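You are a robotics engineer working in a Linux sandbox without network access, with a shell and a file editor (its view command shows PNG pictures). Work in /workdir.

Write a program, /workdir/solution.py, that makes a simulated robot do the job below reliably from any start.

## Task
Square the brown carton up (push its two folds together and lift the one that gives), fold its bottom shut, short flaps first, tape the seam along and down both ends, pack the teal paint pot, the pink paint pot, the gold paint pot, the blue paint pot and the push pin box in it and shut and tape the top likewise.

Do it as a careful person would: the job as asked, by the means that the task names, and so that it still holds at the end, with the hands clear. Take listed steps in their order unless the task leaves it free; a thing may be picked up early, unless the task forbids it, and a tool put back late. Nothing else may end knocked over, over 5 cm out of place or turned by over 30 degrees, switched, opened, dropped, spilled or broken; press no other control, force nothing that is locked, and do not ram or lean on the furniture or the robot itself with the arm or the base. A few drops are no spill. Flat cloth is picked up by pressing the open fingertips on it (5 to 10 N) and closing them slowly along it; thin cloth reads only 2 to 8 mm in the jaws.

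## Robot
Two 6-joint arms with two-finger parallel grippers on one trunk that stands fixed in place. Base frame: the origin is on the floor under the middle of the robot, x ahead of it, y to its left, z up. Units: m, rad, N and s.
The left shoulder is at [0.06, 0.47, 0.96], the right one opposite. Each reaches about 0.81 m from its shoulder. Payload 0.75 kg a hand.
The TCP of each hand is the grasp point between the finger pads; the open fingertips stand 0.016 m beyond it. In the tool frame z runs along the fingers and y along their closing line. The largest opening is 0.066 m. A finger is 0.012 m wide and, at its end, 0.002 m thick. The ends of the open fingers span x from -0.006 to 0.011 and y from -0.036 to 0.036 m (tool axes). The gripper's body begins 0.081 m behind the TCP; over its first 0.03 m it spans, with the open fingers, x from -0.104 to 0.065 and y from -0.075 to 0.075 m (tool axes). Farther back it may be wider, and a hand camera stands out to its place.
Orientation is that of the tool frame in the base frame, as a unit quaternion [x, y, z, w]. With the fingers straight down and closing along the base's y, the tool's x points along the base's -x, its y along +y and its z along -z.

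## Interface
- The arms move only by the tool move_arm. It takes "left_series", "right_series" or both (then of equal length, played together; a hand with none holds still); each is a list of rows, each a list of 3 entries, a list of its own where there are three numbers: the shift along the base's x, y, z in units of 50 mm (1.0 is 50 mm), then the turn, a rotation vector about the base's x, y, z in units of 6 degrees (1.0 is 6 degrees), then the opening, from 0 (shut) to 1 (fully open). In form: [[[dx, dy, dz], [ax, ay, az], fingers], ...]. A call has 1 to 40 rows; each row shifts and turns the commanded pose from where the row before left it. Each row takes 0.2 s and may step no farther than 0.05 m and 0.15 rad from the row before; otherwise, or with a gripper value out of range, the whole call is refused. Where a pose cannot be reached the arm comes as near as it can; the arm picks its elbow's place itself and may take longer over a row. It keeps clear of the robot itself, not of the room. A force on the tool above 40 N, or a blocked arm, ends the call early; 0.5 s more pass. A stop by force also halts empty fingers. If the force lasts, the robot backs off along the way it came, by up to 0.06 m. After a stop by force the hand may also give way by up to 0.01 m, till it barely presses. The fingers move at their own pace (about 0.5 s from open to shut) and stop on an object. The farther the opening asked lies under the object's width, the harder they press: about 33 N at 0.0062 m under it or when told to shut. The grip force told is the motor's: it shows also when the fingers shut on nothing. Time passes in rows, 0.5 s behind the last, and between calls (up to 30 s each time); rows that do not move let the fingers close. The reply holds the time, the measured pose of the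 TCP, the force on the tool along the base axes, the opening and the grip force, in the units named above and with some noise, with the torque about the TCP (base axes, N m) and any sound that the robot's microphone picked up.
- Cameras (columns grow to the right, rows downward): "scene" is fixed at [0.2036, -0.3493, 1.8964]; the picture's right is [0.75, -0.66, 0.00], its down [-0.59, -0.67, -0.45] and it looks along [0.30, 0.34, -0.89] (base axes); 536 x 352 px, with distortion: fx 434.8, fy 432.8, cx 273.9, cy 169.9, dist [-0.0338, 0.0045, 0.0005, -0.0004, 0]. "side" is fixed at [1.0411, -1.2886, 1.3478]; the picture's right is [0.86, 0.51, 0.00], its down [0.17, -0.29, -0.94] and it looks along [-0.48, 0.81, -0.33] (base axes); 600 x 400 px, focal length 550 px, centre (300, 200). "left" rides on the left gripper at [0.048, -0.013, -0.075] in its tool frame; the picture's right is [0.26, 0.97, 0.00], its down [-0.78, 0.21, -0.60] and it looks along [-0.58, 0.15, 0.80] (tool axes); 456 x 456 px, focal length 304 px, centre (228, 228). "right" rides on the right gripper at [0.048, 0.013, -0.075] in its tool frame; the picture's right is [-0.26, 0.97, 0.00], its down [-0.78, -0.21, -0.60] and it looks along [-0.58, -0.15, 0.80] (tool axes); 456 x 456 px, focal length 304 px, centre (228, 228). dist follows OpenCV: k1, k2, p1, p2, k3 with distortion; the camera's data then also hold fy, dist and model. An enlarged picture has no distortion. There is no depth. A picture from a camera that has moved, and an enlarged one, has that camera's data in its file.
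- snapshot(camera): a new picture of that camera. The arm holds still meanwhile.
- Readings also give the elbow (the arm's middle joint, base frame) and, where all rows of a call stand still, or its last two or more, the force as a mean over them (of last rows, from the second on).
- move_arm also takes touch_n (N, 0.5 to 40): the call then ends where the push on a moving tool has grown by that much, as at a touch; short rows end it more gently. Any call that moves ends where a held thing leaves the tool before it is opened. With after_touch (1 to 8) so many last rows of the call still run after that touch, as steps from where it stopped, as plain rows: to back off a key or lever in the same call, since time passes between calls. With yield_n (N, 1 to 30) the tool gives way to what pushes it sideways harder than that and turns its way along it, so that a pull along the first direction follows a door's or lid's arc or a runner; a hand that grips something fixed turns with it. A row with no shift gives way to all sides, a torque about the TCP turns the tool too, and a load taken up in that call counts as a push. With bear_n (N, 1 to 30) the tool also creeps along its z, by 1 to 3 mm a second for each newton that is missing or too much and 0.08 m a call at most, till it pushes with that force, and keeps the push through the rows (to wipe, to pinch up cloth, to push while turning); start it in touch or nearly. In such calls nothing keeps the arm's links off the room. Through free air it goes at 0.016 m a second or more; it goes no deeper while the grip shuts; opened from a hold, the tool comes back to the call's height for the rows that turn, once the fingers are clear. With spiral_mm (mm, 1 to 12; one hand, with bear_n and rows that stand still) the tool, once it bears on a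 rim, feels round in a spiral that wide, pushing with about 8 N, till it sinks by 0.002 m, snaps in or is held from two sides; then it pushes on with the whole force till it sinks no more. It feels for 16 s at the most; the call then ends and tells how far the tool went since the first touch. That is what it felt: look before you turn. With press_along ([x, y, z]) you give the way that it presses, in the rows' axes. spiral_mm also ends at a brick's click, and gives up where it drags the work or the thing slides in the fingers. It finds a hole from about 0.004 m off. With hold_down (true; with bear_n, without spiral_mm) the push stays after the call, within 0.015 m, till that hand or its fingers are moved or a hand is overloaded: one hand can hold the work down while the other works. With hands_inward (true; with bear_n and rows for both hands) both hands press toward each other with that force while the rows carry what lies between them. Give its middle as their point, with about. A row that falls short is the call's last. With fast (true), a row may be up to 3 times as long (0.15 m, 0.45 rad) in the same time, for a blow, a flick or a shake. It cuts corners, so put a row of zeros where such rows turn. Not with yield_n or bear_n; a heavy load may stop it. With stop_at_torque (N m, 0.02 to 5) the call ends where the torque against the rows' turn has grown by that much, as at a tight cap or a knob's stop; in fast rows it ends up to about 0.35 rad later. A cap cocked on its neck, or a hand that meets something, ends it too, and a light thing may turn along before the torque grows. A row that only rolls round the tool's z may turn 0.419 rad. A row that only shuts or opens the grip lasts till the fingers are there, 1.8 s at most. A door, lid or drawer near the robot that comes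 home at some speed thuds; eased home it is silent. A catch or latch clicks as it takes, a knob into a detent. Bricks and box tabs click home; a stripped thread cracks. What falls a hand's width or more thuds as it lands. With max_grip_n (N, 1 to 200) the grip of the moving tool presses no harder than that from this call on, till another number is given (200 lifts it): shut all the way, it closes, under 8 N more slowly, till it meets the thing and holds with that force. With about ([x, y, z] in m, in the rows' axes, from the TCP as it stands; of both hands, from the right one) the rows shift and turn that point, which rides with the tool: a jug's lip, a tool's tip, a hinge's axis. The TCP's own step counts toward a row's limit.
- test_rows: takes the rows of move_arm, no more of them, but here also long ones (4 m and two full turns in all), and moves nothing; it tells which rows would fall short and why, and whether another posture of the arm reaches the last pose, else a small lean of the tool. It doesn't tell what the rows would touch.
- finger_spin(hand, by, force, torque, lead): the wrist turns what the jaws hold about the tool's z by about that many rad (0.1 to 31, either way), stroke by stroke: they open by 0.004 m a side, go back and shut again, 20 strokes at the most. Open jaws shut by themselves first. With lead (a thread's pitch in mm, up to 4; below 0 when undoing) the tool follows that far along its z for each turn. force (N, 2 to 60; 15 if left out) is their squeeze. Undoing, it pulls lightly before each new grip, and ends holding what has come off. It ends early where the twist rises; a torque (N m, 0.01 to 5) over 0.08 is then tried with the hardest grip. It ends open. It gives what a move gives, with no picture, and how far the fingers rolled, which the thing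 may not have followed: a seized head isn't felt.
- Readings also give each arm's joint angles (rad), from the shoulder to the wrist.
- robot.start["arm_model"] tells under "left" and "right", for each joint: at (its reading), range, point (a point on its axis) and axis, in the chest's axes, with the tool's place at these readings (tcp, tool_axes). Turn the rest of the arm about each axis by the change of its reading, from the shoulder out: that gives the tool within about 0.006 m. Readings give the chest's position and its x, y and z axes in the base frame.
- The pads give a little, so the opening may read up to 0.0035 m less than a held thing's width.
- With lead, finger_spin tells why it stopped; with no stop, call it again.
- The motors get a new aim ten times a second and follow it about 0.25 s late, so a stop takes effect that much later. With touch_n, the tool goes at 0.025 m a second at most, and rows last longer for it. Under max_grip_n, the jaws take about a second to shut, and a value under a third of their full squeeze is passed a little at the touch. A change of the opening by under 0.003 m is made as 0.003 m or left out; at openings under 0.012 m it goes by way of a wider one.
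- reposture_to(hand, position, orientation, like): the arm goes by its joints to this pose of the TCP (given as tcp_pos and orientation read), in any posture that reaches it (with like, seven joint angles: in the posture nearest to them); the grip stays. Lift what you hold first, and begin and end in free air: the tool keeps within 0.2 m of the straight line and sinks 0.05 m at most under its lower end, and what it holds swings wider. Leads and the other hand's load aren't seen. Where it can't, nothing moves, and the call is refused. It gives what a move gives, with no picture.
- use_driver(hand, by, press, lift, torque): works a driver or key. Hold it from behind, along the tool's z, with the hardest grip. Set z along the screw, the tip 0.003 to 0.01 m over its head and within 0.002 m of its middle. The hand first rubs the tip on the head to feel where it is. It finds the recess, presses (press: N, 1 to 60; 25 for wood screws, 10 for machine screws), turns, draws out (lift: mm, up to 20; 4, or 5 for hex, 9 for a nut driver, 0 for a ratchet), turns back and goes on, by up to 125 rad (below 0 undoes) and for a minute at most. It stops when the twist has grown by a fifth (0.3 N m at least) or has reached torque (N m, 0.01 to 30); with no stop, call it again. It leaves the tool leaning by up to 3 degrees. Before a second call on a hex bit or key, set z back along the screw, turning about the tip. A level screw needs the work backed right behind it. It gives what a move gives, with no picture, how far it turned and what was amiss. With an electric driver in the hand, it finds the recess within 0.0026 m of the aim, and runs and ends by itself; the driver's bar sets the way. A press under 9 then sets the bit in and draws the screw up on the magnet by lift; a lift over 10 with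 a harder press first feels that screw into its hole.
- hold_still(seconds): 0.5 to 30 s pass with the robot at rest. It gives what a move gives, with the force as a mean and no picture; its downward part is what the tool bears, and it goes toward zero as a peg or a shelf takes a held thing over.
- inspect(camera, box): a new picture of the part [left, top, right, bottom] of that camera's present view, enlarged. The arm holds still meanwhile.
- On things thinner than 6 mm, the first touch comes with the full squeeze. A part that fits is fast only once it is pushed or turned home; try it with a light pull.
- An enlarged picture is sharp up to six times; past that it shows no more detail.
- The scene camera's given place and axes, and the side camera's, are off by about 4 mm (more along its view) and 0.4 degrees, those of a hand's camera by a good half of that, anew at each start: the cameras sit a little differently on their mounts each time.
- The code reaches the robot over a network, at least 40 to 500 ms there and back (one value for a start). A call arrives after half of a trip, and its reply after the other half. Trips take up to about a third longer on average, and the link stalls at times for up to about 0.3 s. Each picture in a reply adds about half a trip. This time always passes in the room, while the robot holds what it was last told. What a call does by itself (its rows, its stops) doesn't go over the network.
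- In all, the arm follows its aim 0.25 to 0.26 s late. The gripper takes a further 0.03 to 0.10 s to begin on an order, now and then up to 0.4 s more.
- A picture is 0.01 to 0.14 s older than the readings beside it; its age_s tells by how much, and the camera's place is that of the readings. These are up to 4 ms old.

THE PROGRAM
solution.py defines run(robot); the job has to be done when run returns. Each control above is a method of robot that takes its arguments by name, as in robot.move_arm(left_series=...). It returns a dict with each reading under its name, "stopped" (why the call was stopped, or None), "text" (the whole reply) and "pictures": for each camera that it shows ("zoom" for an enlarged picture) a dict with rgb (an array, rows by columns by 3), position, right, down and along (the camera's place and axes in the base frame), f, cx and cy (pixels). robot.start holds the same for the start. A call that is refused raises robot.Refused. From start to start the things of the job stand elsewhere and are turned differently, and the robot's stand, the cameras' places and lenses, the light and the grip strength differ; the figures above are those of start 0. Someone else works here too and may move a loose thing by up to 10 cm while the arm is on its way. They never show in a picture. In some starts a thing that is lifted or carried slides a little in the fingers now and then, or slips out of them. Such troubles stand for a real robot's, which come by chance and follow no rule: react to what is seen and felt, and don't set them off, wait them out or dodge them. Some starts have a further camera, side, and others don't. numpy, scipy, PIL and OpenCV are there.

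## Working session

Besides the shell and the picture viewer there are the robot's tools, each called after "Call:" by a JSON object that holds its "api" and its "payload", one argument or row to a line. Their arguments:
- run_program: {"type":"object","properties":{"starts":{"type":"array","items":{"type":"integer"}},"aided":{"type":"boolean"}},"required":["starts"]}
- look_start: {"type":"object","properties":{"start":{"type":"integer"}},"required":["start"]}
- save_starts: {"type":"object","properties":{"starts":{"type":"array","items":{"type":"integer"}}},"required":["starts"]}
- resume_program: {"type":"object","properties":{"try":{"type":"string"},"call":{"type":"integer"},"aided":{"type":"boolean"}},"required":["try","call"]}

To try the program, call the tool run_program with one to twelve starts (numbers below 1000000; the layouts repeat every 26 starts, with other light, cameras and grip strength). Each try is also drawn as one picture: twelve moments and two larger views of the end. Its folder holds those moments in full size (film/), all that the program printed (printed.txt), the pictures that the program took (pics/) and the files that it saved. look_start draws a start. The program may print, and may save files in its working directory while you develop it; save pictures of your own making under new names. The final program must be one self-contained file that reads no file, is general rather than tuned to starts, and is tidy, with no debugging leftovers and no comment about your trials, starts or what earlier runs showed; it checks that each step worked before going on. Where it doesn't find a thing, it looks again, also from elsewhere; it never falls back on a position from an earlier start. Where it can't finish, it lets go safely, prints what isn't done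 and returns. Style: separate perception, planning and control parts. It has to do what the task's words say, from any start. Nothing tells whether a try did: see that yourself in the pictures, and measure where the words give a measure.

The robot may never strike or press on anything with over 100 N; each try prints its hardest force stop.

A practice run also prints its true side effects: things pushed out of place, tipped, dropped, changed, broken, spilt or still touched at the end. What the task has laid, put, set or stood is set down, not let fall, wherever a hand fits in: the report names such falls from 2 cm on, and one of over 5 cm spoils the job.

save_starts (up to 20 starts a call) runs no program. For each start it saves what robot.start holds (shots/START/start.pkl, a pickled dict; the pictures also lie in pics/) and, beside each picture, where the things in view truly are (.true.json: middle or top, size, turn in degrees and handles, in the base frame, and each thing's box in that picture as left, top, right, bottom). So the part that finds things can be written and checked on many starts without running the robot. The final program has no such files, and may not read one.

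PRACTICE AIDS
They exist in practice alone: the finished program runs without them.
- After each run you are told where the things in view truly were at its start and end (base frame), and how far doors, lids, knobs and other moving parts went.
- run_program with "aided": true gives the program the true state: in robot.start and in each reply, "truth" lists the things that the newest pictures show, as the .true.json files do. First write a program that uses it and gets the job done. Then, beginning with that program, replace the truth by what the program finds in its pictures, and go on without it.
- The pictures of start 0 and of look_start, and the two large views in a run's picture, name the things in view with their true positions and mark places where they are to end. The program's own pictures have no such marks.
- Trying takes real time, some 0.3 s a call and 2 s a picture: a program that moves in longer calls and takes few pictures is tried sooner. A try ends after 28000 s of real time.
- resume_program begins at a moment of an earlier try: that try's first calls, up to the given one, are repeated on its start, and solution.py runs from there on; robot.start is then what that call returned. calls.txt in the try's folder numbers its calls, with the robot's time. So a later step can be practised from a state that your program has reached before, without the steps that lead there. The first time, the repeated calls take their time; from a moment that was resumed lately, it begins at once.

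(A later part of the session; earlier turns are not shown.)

```bash
cd /workdir; cat src/f_steps.py src/g_control.py
```

```text
# ======================================================================================
# Planning: the hands' ways for each step
# ======================================================================================

FLAT_PLACE = (0.445, 0.10, rad(-96))        # x, y and yaw of the carton while it is squared,
STAND_PLACE = (0.42, -0.02, rad(-90))       # while it is stood up or turned over,
FOLD_PLACE = (0.405, -0.02, rad(-58))       # while its first flaps are folded,
WORK_PLACE = (0.41, -0.05, rad(-35))        # and while it is shut and taped
WORK_SPACE = [cuboid((0.2, -0.21, 0), (0.62, 0.27, 1)), cuboid((0.38, -0.25, 0), (0.54, 0.34, 1)), drum(*WORK_PLACE[:2], 0.2, 0, 1)]
SQUARING = np.radians([2, 8, 16, 28, 42, 56, 70, 86])
HUNG_CORNER = rad(35)
ROLLED = rad(58)
FOLD_OPENING, RAISE_OPENING, PINCH_OPENING, ROLL_OPENING = 0.046, 0.056, 0.04, 0.03


def leaning(toward, angle):
    """The way down, leant toward a level direction."""
    return -UP * math.cos(angle) + toward * math.sin(angle)


def fingertips(point, axes):
    """The tool's pose with the middle of its fingertips at a point."""
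    return Pose(point - axes[:, 2] * FINGERTIP, axes)


def backed(pose, by):
    return pose.shifted(-pose.R[:, 2] * by)


def pokes(leans=(0, 15, 30)):
    """Orientations of the tool for pressing down with shut fingers, each with its cost."""
    for lean in leans:
        for azimuth, roll in itertools.product(degrees(0, 360, 45) if lean else (0,), degrees(0, 180, 45)):
            yield lean / 60, tool_axes(leaning(heading(azimuth), rad(lean)), heading(roll))


def grasp_ways(thing, lean):
    """Ways to take a pot or the pin box by its sides, with the fingers leant by so much."""
    height = 0.022 if thing.name == PINS else 0.030
    for azimuth in thing.pose.yaw + (vec(-90, 90) * rad(1) if thing.name == PINS else degrees(0, 360, 15)):
        grip = Pose(thing.pose.p + UP * height, tool_axes(leaning(heading(azimuth), lean), heading(azimuth + np.pi / 2)))
        yield 0, [backed(grip, 0.075), grip]


def free_spots(thing, hand, obstacles, keep_clear):
    """Places on the table, nearest first, where a thing is out of the way and can be taken from straight above."""
    spots = level_grid((0.33, -0.62), (0.62, 0.62), thing.pose.p[2], 0.025).reshape(-1, 3)
    middles = spots + UP * 0.02
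    reach = np.linalg.norm((spots - SHOULDER[hand])[:, :2], axis=1)
    spots = spots[(reach < 0.56) & (Boxes(obstacles).distance(middles).min(1) > 0.075)
                  & (Boxes(keep_clear).distance(middles).min(1) > 0.05)]
    return spots[np.linalg.norm(spots - thing.pose.p, axis=1).argsort()]


def shifting_ways(thing, grip, spots, obstacles):
    """Ways to carry a thing from where it is gripped to one of some spots: just clear of the table where they are free."""
    lines = thing.pose.p + UP * 0.02 + (spots - thing.pose.p) * np.linspace(0.2, 1, 12)[:, None, None]
    free = Boxes(obstacles).distance(lines).min((0, 2)) > 0.04
    for lift, chosen in ((0.009, spots[free][:25]), (0.048, spots[:10])):
        for spot, angle in itertools.product(chosen, np.radians((0, -35, 35, -70, 70))):
            end = grip.turned(UP * angle, thing.pose.p).shifted(spot - thing.pose.p)
            cost = np.linalg.norm(spot - thing.pose.p) * 4 + abs(angle) / 4 + lift * 30
            yield cost, [grip.shifted(UP * lift), end.shifted(UP * lift), end, backed(end, 0.06)]


def sliding_ways(carton, goal, hand):
    """Ways to press on the flat carton and to take it along to its goal."""
    start = carton.wall_frame("front")
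    spot = vec(-0.055 if hand == "left" else 0.2, BOARD, 0)
    gap = start.gap_to(goal.wall_frame("front"))
    for cost, axes in pokes():
        poses = [fingertips(start.moved(gap * share)(spot), axes) for share in np.linspace(0, 1, 5)]
        yield cost, [poses[0].shifted(UP * 0.1)] + poses + [poses[-1].shifted(UP * 0.05)]


def fold_way(carton, hand, slant):
    """A hand's way at its fold of the flat carton: above it, beside it, then against it at each angle of SQUARING."""
    front = carton.wall_frame("front")
    across, foot = front.R[:, 0], front.p - UP * BOARD
    inward, poses = across if hand == "left" else -across, []
    for corner in SQUARING:
        if hand == "left":
            tilt, fold = max(rad(11), corner - rad(38)), foot - across * (HALF_LENGTH + BOARD * math.sin(corner))
        else:
            tilt, fold = slant, foot + across * (HALF_LENGTH + 0.151 * math.cos(corner) + BOARD * math.sin(corner))
            fold = fold + UP * max(0.151 * math.sin(corner) - 0.008, 0)
        tip = fold - inward * 0.006 * math.cos(tilt) + UP * 0.006 * math.sin(tilt)
        poses.append(fingertips(tip, tool_axes(leaning(inward, tilt), np.cross(UP, inward))))
    beside = poses[0].shifted(-inward * 0.008)
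    return [beside.shifted(UP * 0.09), beside] + poses


def raising_ways(carton):
    """Ways to pinch the lying carton's upper bottom flap, to let the carton hang level and to stand it up."""
    flap = carton.flap_frame("back", BOTTOM, 0)
    hung = standing_carton(*STAND_PLACE, carton.wall_frame("front").p[2] - BOARD, HUNG_CORNER).flap_frame("back", BOTTOM, 0)
    for pitch, yaw in itertools.product((38, 42, 46, 50), (20, 28, 36)):
        grip = Pose((0.03, 0, 0.054), turn_about(1, -rad(yaw)) @ tool_axes(-UP, EY))
        pinch = (flap @ grip).turned(flap.R[:, 0] * rad(pitch))
        end, inward = hung @ grip, hung.R[:, 1]
        lift = UP * 0.17 + level(end.p - pinch.p) * 0.4
        yield pitch / 30 + yaw / 150, [backed(pinch, 0.05), pinch, (flap @ grip).shifted(lift),
                                       end.shifted(UP * 0.05 + inward * 0.035), end.shifted(UP * 0.016 + inward * 0.035), end, backed(end, 0.07)]


def carried(carton, place, bends):
    """The carton's states as it is lifted, bent to some corner angles, carried to a place (x, y, yaw) and set down."""
    states = [carton] + [carton.changed(corner=corner) for corner in bends]
    shift, angle = level(vec(*place) - carton.pose.p), wrap(2 * (place[2] - carton.pose.yaw)) / 2
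    states += [states[-1].slid(*(shift * share)[:2], angle * share) for share in np.linspace(0, 1, int(abs(angle) / 0.2) + 2)[1:]]
    return [carton] + [state.changed(state.pose.shifted(UP * 0.012)) for state in states] + states[-1:]


def wall_for(carton, walls, hand):
    """Of two opposite walls, the one on a hand's side."""
    return max(walls, key=lambda wall: carton.wall_frame(wall).p[1] * SHOULDER[hand][1])


def steering_ways(cartons, wall):
    """Ways to pinch a wall's upper flap and to lead the carton through a row of states."""
    end = cartons[0].upper_end
    for lean, aside in itertools.product((0, 12, -12, 24, -24), (0, -0.04, 0.04) if wall in LONG_WALLS else (0,)):
        grip = Pose((aside, 0, end * 0.057), turn_about(1, rad(lean)) @ tool_axes(-UP * end, EY))
        poses = [carton.flap_frame(wall, end, 0) @ grip for carton in cartons]
        yield abs(lean) / 50 + abs(aside) * 5, [poses[0].shifted(UP * 0.07)] + poses + [poses[-1].shifted(UP * 0.055)]


def folding_angles(carton, walls, farthest):
    """The angles through which some upper flaps are pushed, from well before they are met."""
    side = np.sign(farthest)
    first = side * (min(side * carton.flaps[wall, carton.upper_end] for wall in walls) - rad(22))
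    return np.linspace(first, farthest, int(abs(farthest - first) / 0.21) + 2)


def folding_ways(carton, wall, angles):
    """Ways for shut fingertips to push an upper flap through some angles, inward or outward; they begin above it."""
    end, side = carton.upper_end, np.sign(angles[-1] - angles[0])
    leans = (26, 12, 40) if side > 0 else (12, 0)
    levers = np.interp(angles, np.radians((0, 45, 90, 140)), (0.063, 0.06, 0.052, 0.042))
    along, inward = carton.flap_frame(wall, end, 0).R.T[:2]
    flaps = [carton.flap_frame(wall, end, angle) for angle in angles]
    for lean, skew, roll in itertools.product(leans, (0, -8, 8, -16, 16, -28, 28), degrees(0, 180, 22.5)):
        poses = []
        for angle, flap, lever in zip(angles, flaps, levers):
            fingers = unit(leaning(inward, min(rad(lean), rad(156) - angle)) + along * math.tan(rad(skew)))
            axes = tool_axes(fingers, along) @ turn_about(2, roll)
            stand_off = BOARD / 2 + np.abs(flap.R[:, 1] @ axes) @ (0.006, 0.002, 0)
            poses.append(fingertips(flap((0, -side * stand_off, end * lever)), axes))
        yield abs(lean - leans[0]) / 60 + abs(skew) / 70, [poses[0].shifted(UP * 0.06)] + poses


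def folding_pushes(carton, wall, angles):
    """The ways to push on a flap at each angle: across it, and toward its hinge too, which keeps the carton down."""
    end, side = carton.upper_end, np.sign(angles[-1] - angles[0])
    return [carton.flap_frame(wall, end, angle).R @ (0, side, -0.6 * end * max(math.cos(angle), 0)) for angle in angles]


def rolling_ways(carton, wall, angles):
    """Ways for the left hand to pinch an upper long flap by its near end, to roll it through some angles and to leave it."""
    end, upright = carton.upper_end, carton.wall_frame(wall)
    near = np.sign(upright.R[:, 0] @ (SHOULDER["left"] - upright.p))
    for lean in (70, 65, 75, 60):
        fingers = -vec(near * math.sin(rad(lean)), 0, end * math.cos(rad(lean)))
        poses = [carton.flap_frame(wall, end, angle) @ Pose((near * 0.086, 0, end * 0.052), tool_axes(fingers, EY)) for angle in angles]
        yield abs(lean - 70) / 40, [backed(poses[0], 0.055)] + poses + [backed(poses[-1], 0.05)]


def holding_ways(carton, wall, steps):
    """Ways for open fingers to hold both short flaps down near a long wall for so many steps, and to leave them."""
    along, inward = carton.wall_frame(wall).R.T[:2]
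    point = carton.pose.p - inward * 0.027 + UP * (SHORT_HINGE - 0.010)
    for lean, roll in itertools.product((0, -5, 5, -10), (0, -7, 7, -14, 14)):
        down = fingertips(point, tool_axes(leaning(inward, rad(lean)), along) @ turn_about(2, rad(roll)))
        yield abs(lean) / 40 + abs(roll) / 25, [backed(down, 0.075)] + [down] * steps + [backed(down, 0.075)]


GUN_GRIP, GUN_NOSE, GUN_CENTRE = vec(-0.052, -0.018, -0.014), vec(0.148, -0.018, -GUN_MIDDLE), vec(0.025, -0.01, 0)
GUN_TILT, GUN_OPENING, GUN_WEIGHT = rad(42), 0.054, 4.0
GUN_CREEP = 0.009                   # how far the fingers creep back along the handle as the gun swings
ROLLER_PRESS, HOLD_DOWN = 9.0, 17.0


def on_its_nose(pose, angle):
    """The pose of the lying gun with its handle raised."""
    return pose.turned(pose.R[:, 1] * angle, pose(GUN_NOSE))


def raising_gun_ways(gun):
    """Ways to take the gun's handle from above and to raise it in an arc, the hand keeping its orientation."""
    for lean, pitch, yaw in itertools.product((0, 2, -2, 4, -4, 7, -7), (0, 6), (0, 4, -4)):
        axes = gun.pose.R @ turn(np.radians((lean, pitch, yaw))) @ np.diag([1, -1, -1])
        arc = [Pose(on_its_nose(gun.pose, angle)(GUN_GRIP), axes) for angle in np.linspace(0, GUN_TILT + rad(pitch), 8)]
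        yield abs(lean) / 10 + pitch / 15 + abs(yaw) / 8, [arc[0].shifted(UP * 0.11)] + arc + [arc[-1].shifted(UP * 0.06)]


def lowering_gun_ways(place, hold):
    """The other way round, for the gun as it lies in the hand."""
    tool = hold.inverse()
    tilt, grip = math.asin(tool.R[0, 2]), vec(tool.p[0] + GUN_CREEP, tool.p[1], GUN_GRIP[2])
    for yaw, pitch in itertools.product((0, 3, -3, 6, -6, 10, -10, 15, -15), (0, 6)):
        lying, angle = place.turned(UP * rad(yaw)), tilt + rad(pitch)
        landing = on_its_nose(lying, angle) @ tool
        arc = [Pose(on_its_nose(lying, part)(grip), landing.R) for part in np.linspace(angle, 0, 8)[1:]]
        yield abs(yaw) / 15 + pitch / 15, [landing.shifted(UP * 0.07), landing] + arc + [arc[-1].shifted(UP * 0.11)]


class Seam:
    """The roller's way over the shut carton. A place on it is the length rolled from the middle toward the near end."""

    FLAT = HALF_LENGTH + BOARD
    BEND = ROLLER_RADIUS * np.pi / 2
    START, CAUGHT, OVER, END = -(FLAT + BEND + 0.05), -0.05, FLAT + BEND * 0.6, FLAT + BEND + 0.042

    def __init__(self, carton):
        yaw = WORK_PLACE[2] + wrap(2 * (carton.pose.yaw - WORK_PLACE[2])) / 2
        self.frame = Pose.on_level(*carton.pose.p + UP * (LONG_HINGE + BOARD / 2), yaw)

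    def at(self, place):
        """The roller's middle, the way out of the carton and the way onward."""
        far, beyond = -np.sign(place), abs(place) - self.FLAT
        angle = far * np.clip(beyond / ROLLER_RADIUS, 0, np.pi / 2)
        outward, onward = vec(math.sin(angle), 0, math.cos(angle)), vec(-math.cos(angle), 0, math.sin(angle))
        touch = vec(far * min(abs(place), self.FLAT), 0, -max(beyond - self.BEND, 0))
        return self.frame(touch + outward * ROLLER_RADIUS), self.frame.R @ outward, self.frame.R @ onward

    def nearest(self, point):
        x, _, z = self.frame.inverse()(point)
        beyond = abs(x) - self.FLAT
        if z < min(beyond, 0):
            return -np.sign(x) * (self.FLAT + self.BEND - z)
        return -x if beyond < 0 else -np.sign(x) * (self.FLAT + ROLLER_RADIUS * math.atan2(beyond, z))

    def is_near_edge(self, place):
        return self.FLAT - 0.016 < abs(place) < self.FLAT + self.BEND + 0.012

    def gun_at(self, place, off=0.0, pitch=None):
        """The gun's pose, so far off the carton. It hangs nose down at first and trails its roller more and more."""
        if pitch is None:
            pitch = rad(np.interp(place, (-0.12, -0.04, 0.04, 0.095, 0.115), (0, -4, -27, -56, -65)))
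        middle, outward, _ = self.at(place)
        axes = self.frame.R @ turn_about(1, pitch) @ np.array([(0, 1, 0), (0, 0, -1), (-1, 0, 0)])
        return Pose(middle + outward * off - axes @ ROLLER, axes)


def astride_ways(seam):
    """Ways for the open fingers to press both long flaps shut near the near end."""
    along, across, _ = seam.frame.R.T
    for lean, spot in itertools.product((25, 32, 18), (0.055, 0.065, 0.075)):
        down = fingertips(seam.frame((-spot, 0, 0)), tool_axes(leaning(along, rad(lean)), across))
        yield abs(lean - 25) / 40 + spot * 15, [down.shifted(UP * 0.075), down]


def side_hold_ways(seam):
    """Ways for the shut fingers to hold the carton down beside the tape."""
    along, across, _ = seam.frame.R.T
    for lean, skew, roll in itertools.product((40, 48, 32), (25, 0, 45), degrees(0, 180, 30)):
        toward = along * math.sin(rad(skew)) - across * math.cos(rad(skew))
        down = fingertips(seam.frame((0, 0.06, 0.002)), tool_axes(leaning(toward, rad(lean)), along) @ turn_about(2, roll))
        yield abs(lean - 40) / 40 + abs(skew - 25) / 80, [down.shifted(UP * 0.05), down]


# ======================================================================================
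# Control: moving the arms and taking pictures
# ======================================================================================

FRICTION = vec(0.0052, 0.0108, 0.0075, 0.0022, 0.0017, 0.006)     # how far each joint trails its command
SOFTNESS = vec(0.010, 0.005, 0.005, 0.017, 0.012, 0.02)           # how far each joint gives, in rad per N m
ROW_SHIFT, ROW_TURN = 0.05, rad(6)
NO_PUSH = np.zeros(3)


class Blocked(Trouble):
    """A move ended early."""


def camera_pose(picture):
    return Pose(picture["position"], np.column_stack([picture["right"], picture["down"], picture["along"]]))


class Arm:
    """One arm: its readings, what it was last told, and how to tell it so that it gets where it should.

    `push` is the force that it is to exert at the point `contact` of the tool. `load` are the balls that fill
    what it holds, whose `weight` hangs at the point `centre`.
    """

    def __init__(self, hand, start):
        self.hand = hand
        self.nominal = self.linkage = Linkage(hand)
        self.read(start)
        self.mount = self.reading.inverse() @ camera_pose(start["pictures"][hand])
        self.opening = min(self.width, FULL_OPENING)
        self.unload()
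        self.rest()

    def unload(self):
        self.load, self.weight, self.centre, self.contact = NO_LOAD, 0.0, np.zeros(3), UP * FINGERTIP

    def read(self, reply):
        side, self.angles = -1 if self.hand == "left" else 1, list(reply[self.hand + "_joint angles"])
        self.q = np.delete(self.angles, 2) * (side, 1, 1, side, 1, side)
        self.reading = Pose(reply[self.hand + "_tcp_pos"], Rotation.from_quat(reply[self.hand + "_orientation"]).as_matrix())
        self.width, self.force = reply[self.hand + "_width"], vec(*reply[self.hand + "_wrist_force"])

    def rest(self):
        """Makes the arm's present place its goal."""
        self.goal, self.driven = self.q, self.q
        self.heading, self.bias, self.push = np.zeros(6), np.zeros(6), NO_PUSH
        self.aim = self.aims_for([self.q], NO_PUSH)[0]

    @property
    def pose(self):
        return self.linkage.pose(self.q)

    @property
    def target(self):
        return self.linkage.pose(self.goal)

    @property
    def balls(self):
        return self.linkage.balls(self.q, self.width, self.load)

    def missing(self, way):
        """How far the point of contact trails its goal along a way, and the force that would make up for that."""
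        lag = (self.target(self.contact) - self.pose(self.contact)) @ unit(way)
        return lag, lag / (SOFTNESS @ self.linkage.torques(self.goal, unit(way), self.target(self.contact)) ** 2)

    def aims_for(self, track, push):
        """The poses to command along a joint track while the push changes evenly, allowing for sag and friction."""
        aims = []
        for self.goal, self.push in zip(track, np.linspace(self.push, push, len(track) + 1)[1:]):
            tool = self.nominal.pose(self.goal)
            torques = (self.nominal.torques(self.goal, self.push, tool(self.contact))
                       + self.nominal.torques(self.goal, UP * self.weight, tool(self.centre)))
            driven = self.goal + SOFTNESS * torques
            self.heading, self.driven = np.clip(self.heading + (driven - self.driven) / 0.003, -1, 1), driven
            aims.append(self.nominal.pose(driven - self.nominal.sag(self.goal) + FRICTION * self.heading + self.bias))
        return aims

    def rows_for(self, aims):
        rows = []
        for aim in aims:
            gap, self.aim = self.aim.gap_to(aim), aim
            rows.append([(gap[:3] / ROW_SHIFT).tolist(), (gap[3:] / ROW_TURN).tolist(), self.opening / FULL_OPENING])
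        return rows


class Rig:
    """The robot's two arms and its cameras."""

    def __init__(self, robot):
        self.robot, self.sounds = robot, []
        self.arms = {hand: Arm(hand, robot.start) for hand in HANDS}
        self.left, self.right = (self.arms[hand] for hand in HANDS)
        self.scene, self.scene_error, self.gains = robot.start["pictures"]["scene"], np.zeros(6), {}

    def other(self, arm):
        return self.left if arm is self.right else self.right

    def call(self, name, **arguments):
        try:
            reply = getattr(self.robot, name)(**arguments)
        except self.robot.Refused as refusal:
            raise Trouble(f"{name} was refused: {refusal}")
        for arm in self.arms.values():
            if arm.hand + "_tcp_pos" in reply:
                arm.read(reply)
        self.sounds += [line for line in reply["text"].splitlines() if line.startswith("heard")]
        return reply

    def anchor(self):
        """Makes the robot's aims known, at the start and after a stop, by sending the arms to where they are."""
        for arm in self.arms.values():
            arm.rest()
            self.call("reposture_to", hand=arm.hand, position=arm.aim.p.tolist(), like=arm.angles,
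                      orientation=Rotation.from_matrix(arm.aim.R).as_quat().tolist())

    def play(self, tracks, pushes=None, **options):
        """Plays joint tracks of equal length, one for each arm that moves, ending with the given pushes."""
        aims = {arm: [arm.aim] + arm.aims_for(track, (pushes or {}).get(arm, arm.push)) for arm, track in tracks.items()}
        rows = {arm: [] for arm in aims}
        for i in range(1, len(next(iter(aims.values())))):
            gaps = {arm: poses[i - 1].gap_to(poses[i]) for arm, poses in aims.items()}
            parts = max(len(between(poses[i - 1], poses[i], 0.048, 0.145)) for poses in aims.values())
            for arm, poses in aims.items():
                rows[arm] += arm.rows_for([poses[i - 1].moved(gaps[arm] * (k + 1) / parts) for k in range(parts)])
        for first in range(0, len(next(iter(rows.values()))), 40):
            reply = self.call("move_arm", **{arm.hand + "_series": r[first:first + 40] for arm, r in rows.items()}, **options)
            short = [f"{key}: {value}" for key, value in reply.items() if "out of reach" in key]
            if reply["stopped"] or short:
                self.anchor()
                raise Blocked(reply["stopped"] or short[0])

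    def follow(self, ways, step=0.015, step_angle=0.08, pushes=None):
        """Moves arms together on straight ways through their poses, of which each has equally many."""
        ways = {arm: [arm.target] + list(poses) for arm, poses in ways.items()}
        fine = {arm: [] for arm in ways}
        for i in range(1, len(next(iter(ways.values())))):
            parts = max(len(between(poses[i - 1], poses[i], step, step_angle)) for poses in ways.values())
            for arm, poses in ways.items():
                gap = poses[i - 1].gap_to(poses[i])
                fine[arm] += [poses[i - 1].moved(gap * (k + 1) / parts) for k in range(parts)]
        tracks = {arm: arm.linkage.joints(poses) for arm, poses in fine.items()}
        for arm, track in tracks.items():
            if not (joint_margin(track).min() > -0.035 and np.abs(np.diff([arm.goal, *track], axis=0)).max() < 2.5):
                raise Trouble(f"the {arm.hand} arm cannot follow that way")
        self.play(tracks, pushes)

    def shift(self, arm, by, step=0.015):
        self.follow({arm: [arm.target.shifted(by)]}, step)

    def press(self, pushes, rows=4):
        """Changes the arms' pushes where they stand."""
        self.play({arm: [arm.goal] * rows for arm in pushes}, pushes)

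    def bear(self, pushes, farthest=0.03):
        """Lets arms go on along their pushes until they truly exert them. Gives how far each went."""
        starts = {arm: arm.target.p for arm in pushes}
        self.press(pushes)
        for _ in range(8):
            ahead = {arm: max((arm.pose.p - arm.target.p) @ unit(push), 0) for arm, push in pushes.items()}
            if max(ahead.values()) < 0.0015:
                break
            if any(np.linalg.norm(arm.target.p - start) > farthest for arm, start in starts.items()):
                raise Trouble("a hand met nothing to press on")
            self.follow({arm: [arm.target.shifted(unit(push) * ahead[arm])] for arm, push in pushes.items()}, 0.005)
        return {arm: arm.target.p - start for arm, start in starts.items()}

    def drive(self, poses, ways, most):
        """Moves arms to poses against a resistance, pushing along some ways as hard as it takes. Gives the worst lag."""
        forces = {arm: np.linalg.norm(arm.push) for arm in poses}
        self.follow({arm: [pose] for arm, pose in poses.items()}, 0.006, pushes={arm: unit(ways[arm]) * forces[arm] for arm in poses})
        for _ in range(4):
            lacks = {arm: arm.missing(ways[arm]) for arm in poses}
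            worst = max(abs(lag) for lag, _ in lacks.values())
            changed = {arm: np.clip(forces[arm] + 0.8 * lack, 0, most) for arm, (_, lack) in lacks.items()}
            if worst < 0.0035 or all(abs(changed[arm] - forces[arm]) < 0.5 for arm in poses):
                break
            forces = changed
            self.press({arm: unit(ways[arm]) * forces[arm] for arm in poses}, 3)
        return worst

    def settle(self, *arms, within=0.0015):
        """Corrects arms in free air until they are where they were sent."""
        for _ in range(3):
            gaps = {arm: arm.pose.gap_to(arm.target) * (1, 1, 1, 0.1, 0.1, 0.1) for arm in arms}
            off = [arm for arm in arms if np.abs(gaps[arm]).max() > within]
            if not off:
                return
            for arm in off:
                error = arm.goal - arm.q
                arm.bias = np.clip(arm.bias + error * (error * arm.heading > 0), -0.03, 0.03)
                arm.heading = np.where(np.abs(error) > 0.002, np.sign(error), arm.heading)
            self.play({arm: [arm.goal] for arm in off})

    def grip(self, openings, force=200):
        """Opens or shuts grippers where they stand."""
        for arm, opening in openings.items():
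            arm.opening = opening
        self.play({arm: [arm.goal] * 2 for arm in openings}, max_grip_n=force)

    def wait(self, seconds):
        self.call("hold_still", seconds=seconds)

    def view(self, camera, picture, pose):
        """A view in true colours, with the parts of the robot that may hide things in it."""
        middles, radii = (np.concatenate(part) for part in zip(*(arm.linkage.balls(arm.q, arm.width) for arm in self.arms.values())))
        apart = np.linalg.norm(middles - pose.p, axis=1) > radii + 0.012
        hiding = middles[apart], radii[apart]
        if self.gains.get(camera) is None:
            self.gains[camera] = white_balance(View(picture, pose, hiding))
        return View(picture, pose, hiding, 1.0 if self.gains[camera] is None else self.gains[camera], 0.004 * (camera in HANDS))

    def hand_view(self, arm):
        picture = self.call("snapshot", camera=arm.hand)["pictures"][arm.hand]
        return self.view(arm.hand, picture, arm.pose @ arm.mount.moved(arm.linkage.camera_error))

    def scene_view(self, middle=None, radius=0.0):
        """The scene camera's whole picture, or an enlarged part round a point."""
        whole = View(self.scene, camera_pose(self.scene).moved(self.scene_error))
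        low, high = np.zeros(2), whole.size
        if middle is not None:
            pixel, depth = whole.project(middle)
            reach = max(radius * whole.focal / depth, 30)
            low, high = np.clip(pixel - reach, 0, whole.size - 40), np.clip(pixel + reach, 40, whole.size)
        picture = self.call("inspect", camera="scene", box=[int(v) for v in (*low, *high)])["pictures"]["zoom"]
        return self.view("scene", picture, camera_pose(picture).moved(self.scene_error))
```

```bash
cd /workdir; cat src/h_worker.py src/i_items.py
```

```text
# ======================================================================================
# Control: getting about, and keeping track of things
# ======================================================================================

TURNS = {CARTON: degrees(-60, 61, 5), GUN: degrees(-180, 180, 10), LEAFLET: degrees(-12, 13, 3), PINS: degrees(-90, 90, 12)}
TABLE_MIDDLE, TABLE_REACH = (0.53, 0.0), (0.31, 0.68)


class Worker:
    """Moves the arms clear of what is known, and keeps that knowledge up to date."""

    def __init__(self, robot):
        self.rig, self.world = Rig(robot), World()
        self.left, self.right = self.arms = self.rig.left, self.rig.right

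    def room(self, arm, opening=None, touching=(), without=(), beside=None):
        """What an arm has to keep clear of; `beside` are the balls of the other arm, unless that is to be left out."""
        return Room(arm.linkage, max(arm.opening, arm.width) if opening is None else opening,
                    self.world.boxes(*without), beside, arm.load, touching)

    def plan(self, arm, ways, opening=None, touching=(), without=(), beside=None, least=0.003, rolls=EITHER_ROLL):
        """The best of some ways for an arm."""
        way = best_way(self.room(arm, opening, touching, without, beside), ways, arm.goal, least, rolls)
        if way is None:
            raise Trouble(f"the {arm.hand} hand has no way to go")
        return way

    def plan_both(self, ways, openings, touching=(), without=(), rolls=EITHER_ROLL):
        """The best ways for the two arms to follow together; `ways(hand)` gives those to choose from."""
        rooms = [self.room(arm, opening, touching, without) for arm, opening in zip(self.arms, np.broadcast_to(openings, 2))]
        pair = best_pair(rooms, [ways(hand) for hand in HANDS], [arm.goal for arm in self.arms], rolls=rolls)
        if pair is None:
            raise Trouble("the two hands have no ways to go together")
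        return dict(zip(self.arms, pair))

    def travel(self, arm, goal, opening=None):
        """Takes an arm through free air to joint readings or to a pose."""
        goal = arm.linkage.joints([goal])[0] if isinstance(goal, Pose) else goal
        if opening is not None:
            arm.opening = opening
        way = Route(self.room(arm, beside=self.rig.other(arm).balls), arm.goal, goal).find()
        track = [a + (b - a) * (1 - math.cos(t)) / 2 for a, b in zip(way, way[1:])
                 for t in np.linspace(0, np.pi, int(np.abs((b - a) * (1.3, 1.3, 1.3, 1, 1, 0.8)).max() / 0.08) + 4)[1:]]
        arm.bias = np.zeros(6)
        self.rig.play({arm: track}, {arm: NO_PUSH})

    def park(self, *arms):
        for arm in arms or self.arms:
            goal = arm.linkage.joints([Pose((0.3, math.copysign(0.62, SHOULDER[arm.hand][1]), 1.05), tool_axes(-UP, EY))])[0]
            if np.abs(goal - arm.goal).max() > 0.05:
                self.travel(arm, goal)

    def glance(self, arm, point, distance=0.3, lean=0.4, axis=-UP, seed=0):
        """A view of a point from the nearest fit place of a hand's camera, or None."""
        q = viewpoints(self.room(arm, FULL_OPENING, beside=self.rig.other(arm).balls), arm.mount, point, distance, 300, lean, axis, seed)
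        if not len(q):
            return None
        self.travel(arm, q[Route.span(q, arm.goal).argmin()], FULL_OPENING)
        return self.rig.hand_view(arm)

    def spot(self, view, name, middle=TABLE_MIDDLE, reach=TABLE_REACH):
        """Looks for a thing, lying as it was delivered, in a view. Gives whether it was found."""
        thing, match = locate(view, as_delivered(name, self.world.table), middle, reach, TURNS.get(name, (0,)))
        if match > (0.5 if name in (CARTON, LEAFLET) + POTS else 0.35):
            thing, fit = measure([view], thing, self.world.boxes(name), thing.slips(0.008, 0.08))
            if fit.share > 0.45 or name == LEAFLET:
                self.world.put(thing)
                return True
        return False

    def search(self, name):
        """Finds a thing with the scene camera, or else with the hands' cameras from above several parts of the table."""
        if self.spot(self.rig.scene_view(), name):
            return
        side = self.world[name].pose.p[1] if name in self.world.things else -1 if name in (GUN,) + POTS[2:] else 1
        places = [vec(x, y, self.world.table) for x in (0.42, 0.62) for y in (-0.45, -0.18, 0.18, 0.45)]
        for place in sorted(places, key=lambda p: abs(p[1] - np.clip(side, -0.45, 0.45))):
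            arm = self.left if place[1] > 0 else self.right
            view = self.glance(arm, place, 0.42, 0.25)
            if view is not None and self.spot(view, name, place[:2], (0.25, 0.25)):
                return
        raise Trouble(f"the {name} cannot be found")

    def survey(self):
        """Finds the carton, learns the arms' and cameras' errors on it, then finds everything else."""
        self.spot(self.rig.scene_view(), LEAFLET, (0.68, 0), (0.14, 0.3))
        self.rig.anchor()
        self.park()
        self.rig.gains.clear()
        for attempt in range(3):
            self.search(CARTON)
            if self.learn_errors(attempt):
                break
        else:
            raise Trouble("the cameras do not agree on the carton's place")
        view = self.rig.scene_view()
        self.spot(view, LEAFLET, (0.68, 0), (0.14, 0.3))
        for name in [name for name in ITEMS + (GUN,) if not self.spot(view, name)]:
            self.search(name)

    def learn_errors(self, seed):
        carton, shots = self.world[CARTON], []
        for arm in self.arms:
            room = self.room(arm)
            places = viewpoints(room, arm.mount, carton.pose.p, 0.375, 600, seed=seed)
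            places = places[room.balls(places)[0][..., 2].min(1) > self.world.table + 0.11]
            for q in spread_out(places, 5, arm.goal):
                self.travel(arm, q)
                shots.append((self.rig.hand_view(arm), arm.hand, arm.q, arm.mount))
            self.park(arm)
        (carton, table, scene_error, linkages), fit = calibrate(carton, self.world.table, self.rig.scene_view(carton.pose.p, 0.3), shots)
        print(f"calibrated: {fit.share:.0%} of {fit.seen} edge points agree")
        if fit.share < 0.75:
            return False
        self.world.table, self.rig.scene_error = table, scene_error
        self.world.put(carton)
        for arm in self.arms:
            arm.linkage = linkages[arm.hand]
        return True

    def look_again(self, name, *arms, corner=0.0, flaps=None, or_else=()):
        """Measures a thing anew with some hands' cameras from where they are, and finds it again if it has gone.

        `corner` and `flaps` tell how far these may have changed on the carton; `or_else` are other states it may be in.
        """
        guesses, views = [self.world[name], *or_else], [self.rig.hand_view(arm) for arm in arms]
        place = guesses[0].pose.p
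        if name == CARTON or not arms:
            views.append(self.rig.scene_view(place, 0.3))
        for attempt in range(3):
            if attempt == 2:
                self.park()
                views = [self.rig.scene_view(place, 0.4)]
            if attempt:
                turns = degrees(-40, 41, 10) if name not in POTS else (0,)
                guesses = [max((locate(view, guess, place[:2], (0.14, 0.14), turns) for view in views), key=lambda found: found[1])[0]
                           for guess in guesses]
            fits = [measure(views, guess, self.world.boxes(name), guess.slips(0.008, 0.08), corner, flaps) for guess in guesses]
            thing, fit = max(fits, key=lambda found: found[1].share)
            if fit.share > (0.62 if name == CARTON else 0.5) and fit.seen > 15:
                return self.world.put(thing)
        if name == CARTON:
            raise Trouble("the carton is not as it should be")
        self.search(name)
        return self.world[name]

    def approach(self, name, plan, openings, **loose):
        """Brings hands to the beginnings of their ways to a thing, and gives the rest of these ways.

        `plan()` gives a way for each arm from what is known; it is asked again after a look from close by.
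        """
        ways = plan()
        for _ in range(5):
            for (arm, way), opening in zip(ways.items(), np.broadcast_to(openings, 2)):
                self.travel(arm, way[0], float(opening))
            self.look_again(name, *ways, **loose)
            ways = plan()
            if all(Route.span(arm.goal, arm.linkage.joints(way[:1])[0]) < 0.12 for arm, way in ways.items()):
                self.rig.follow({arm: way[:1] for arm, way in ways.items()})
                self.rig.settle(*ways)
                return {arm: way[1:] for arm, way in ways.items()}
        raise Trouble(f"the {name} does not keep its place")


# ======================================================================================
# Control: handling the pots and the pin box
# ======================================================================================

ITEM_GRIP = 25


class Handler(Worker):
    """Takes, carries and sets down the things that are to be packed."""

    def persist(self, what, done, attempt, tries=3):
        """Makes attempts at a step until it is done."""
        for _ in range(tries):
            if done():
                return
            try:
                attempt()
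            except Trouble as trouble:
                print(f"trouble with {what}: {trouble}")
                self.back_off()
        if not done():
            raise Trouble(f"{what} did not work")

    def back_off(self):
        """Lets go, and takes the hands up and away."""
        self.rig.press({arm: NO_PUSH for arm in self.arms})
        self.rig.grip({arm: min(arm.width + 0.012, FULL_OPENING) for arm in self.arms})
        for arm in self.arms:
            arm.unload()
        self.park()

    def arm_for(self, name):
        return self.left if self.world[name].pose.p[1] > -0.03 else self.right

    def take(self, arm, name, grip):
        """Goes from above a thing to the pose `grip` and shuts the fingers on it."""
        self.rig.follow({arm: [grip]}, 0.012)
        self.rig.settle(arm)
        self.rig.grip({arm: 0}, ITEM_GRIP)
        hold = arm.pose.inverse() @ self.world[name].pose
        hold.p[1] = 0
        arm.load = filling(Thing(name, hold).boxes())
        self.check_hold(arm, name)
        return hold

    @staticmethod
    def check_hold(arm, name):
        if not (0.016 < arm.width < 0.028 if name == GUN else 0.042 < arm.width < 0.056):
            raise Trouble(f"the {name} is not in the {arm.hand} hand")

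    def shift_item(self, name, keep_clear):
        """Carries a thing, just clear of the table, to the nearest free spot outside some boxes."""
        arm, view = self.arm_for(name), self.rig.scene_view()

        def plan():
            thing, others = self.world[name], self.world.boxes(name)[2:]
            spots = free_spots(thing, arm.hand, others, keep_clear)
            spots = spots[bare_table(view, spots) | (np.linalg.norm(spots - thing.pose.p, axis=1) < 0.06)]
            room = self.room(arm, FULL_OPENING, ["table"], [name])
            for lean in degrees(0, 61, 12):
                down = best_way(room.carrying(NO_LOAD), grasp_ways(thing, lean), arm.goal)
                if down:
                    load = filling(thing.changed(down[-1].inverse() @ thing.pose).boxes())
                    away = best_way(room.carrying(load), shifting_ways(thing, down[-1], spots, others), arm.goal, rolls=AS_GIVEN)
                    if away:
                        return {arm: down + away}
            raise Trouble(f"the {name} cannot be moved")

        grip, lifted, over, end, clear = self.approach(name, plan, FULL_OPENING)[arm]
        hold = self.take(arm, name, grip)
        self.rig.follow({arm: [lifted, over, end]})
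        self.world.put(Thing(name, Pose.on_level(*(arm.pose @ hold).p[:2], self.world.table, (arm.pose @ hold).yaw)))
        self.rig.grip({arm: FULL_OPENING})
        arm.unload()
        self.rig.follow({arm: [clear]})
        self.look_again(name, arm)

    def clear_space(self, keep_clear):
        """Sets aside all things that stand within some boxes."""
        def outside(name):
            return Boxes(keep_clear).distance(self.world[name].pose.p + UP * 0.02).min() > 0.03

        for name in sorted(ITEMS, key=lambda name: -abs(self.world[name].pose.p[1])):
            self.persist(f"setting the {name} aside", lambda: outside(name), lambda: self.shift_item(name, keep_clear), 4)
```

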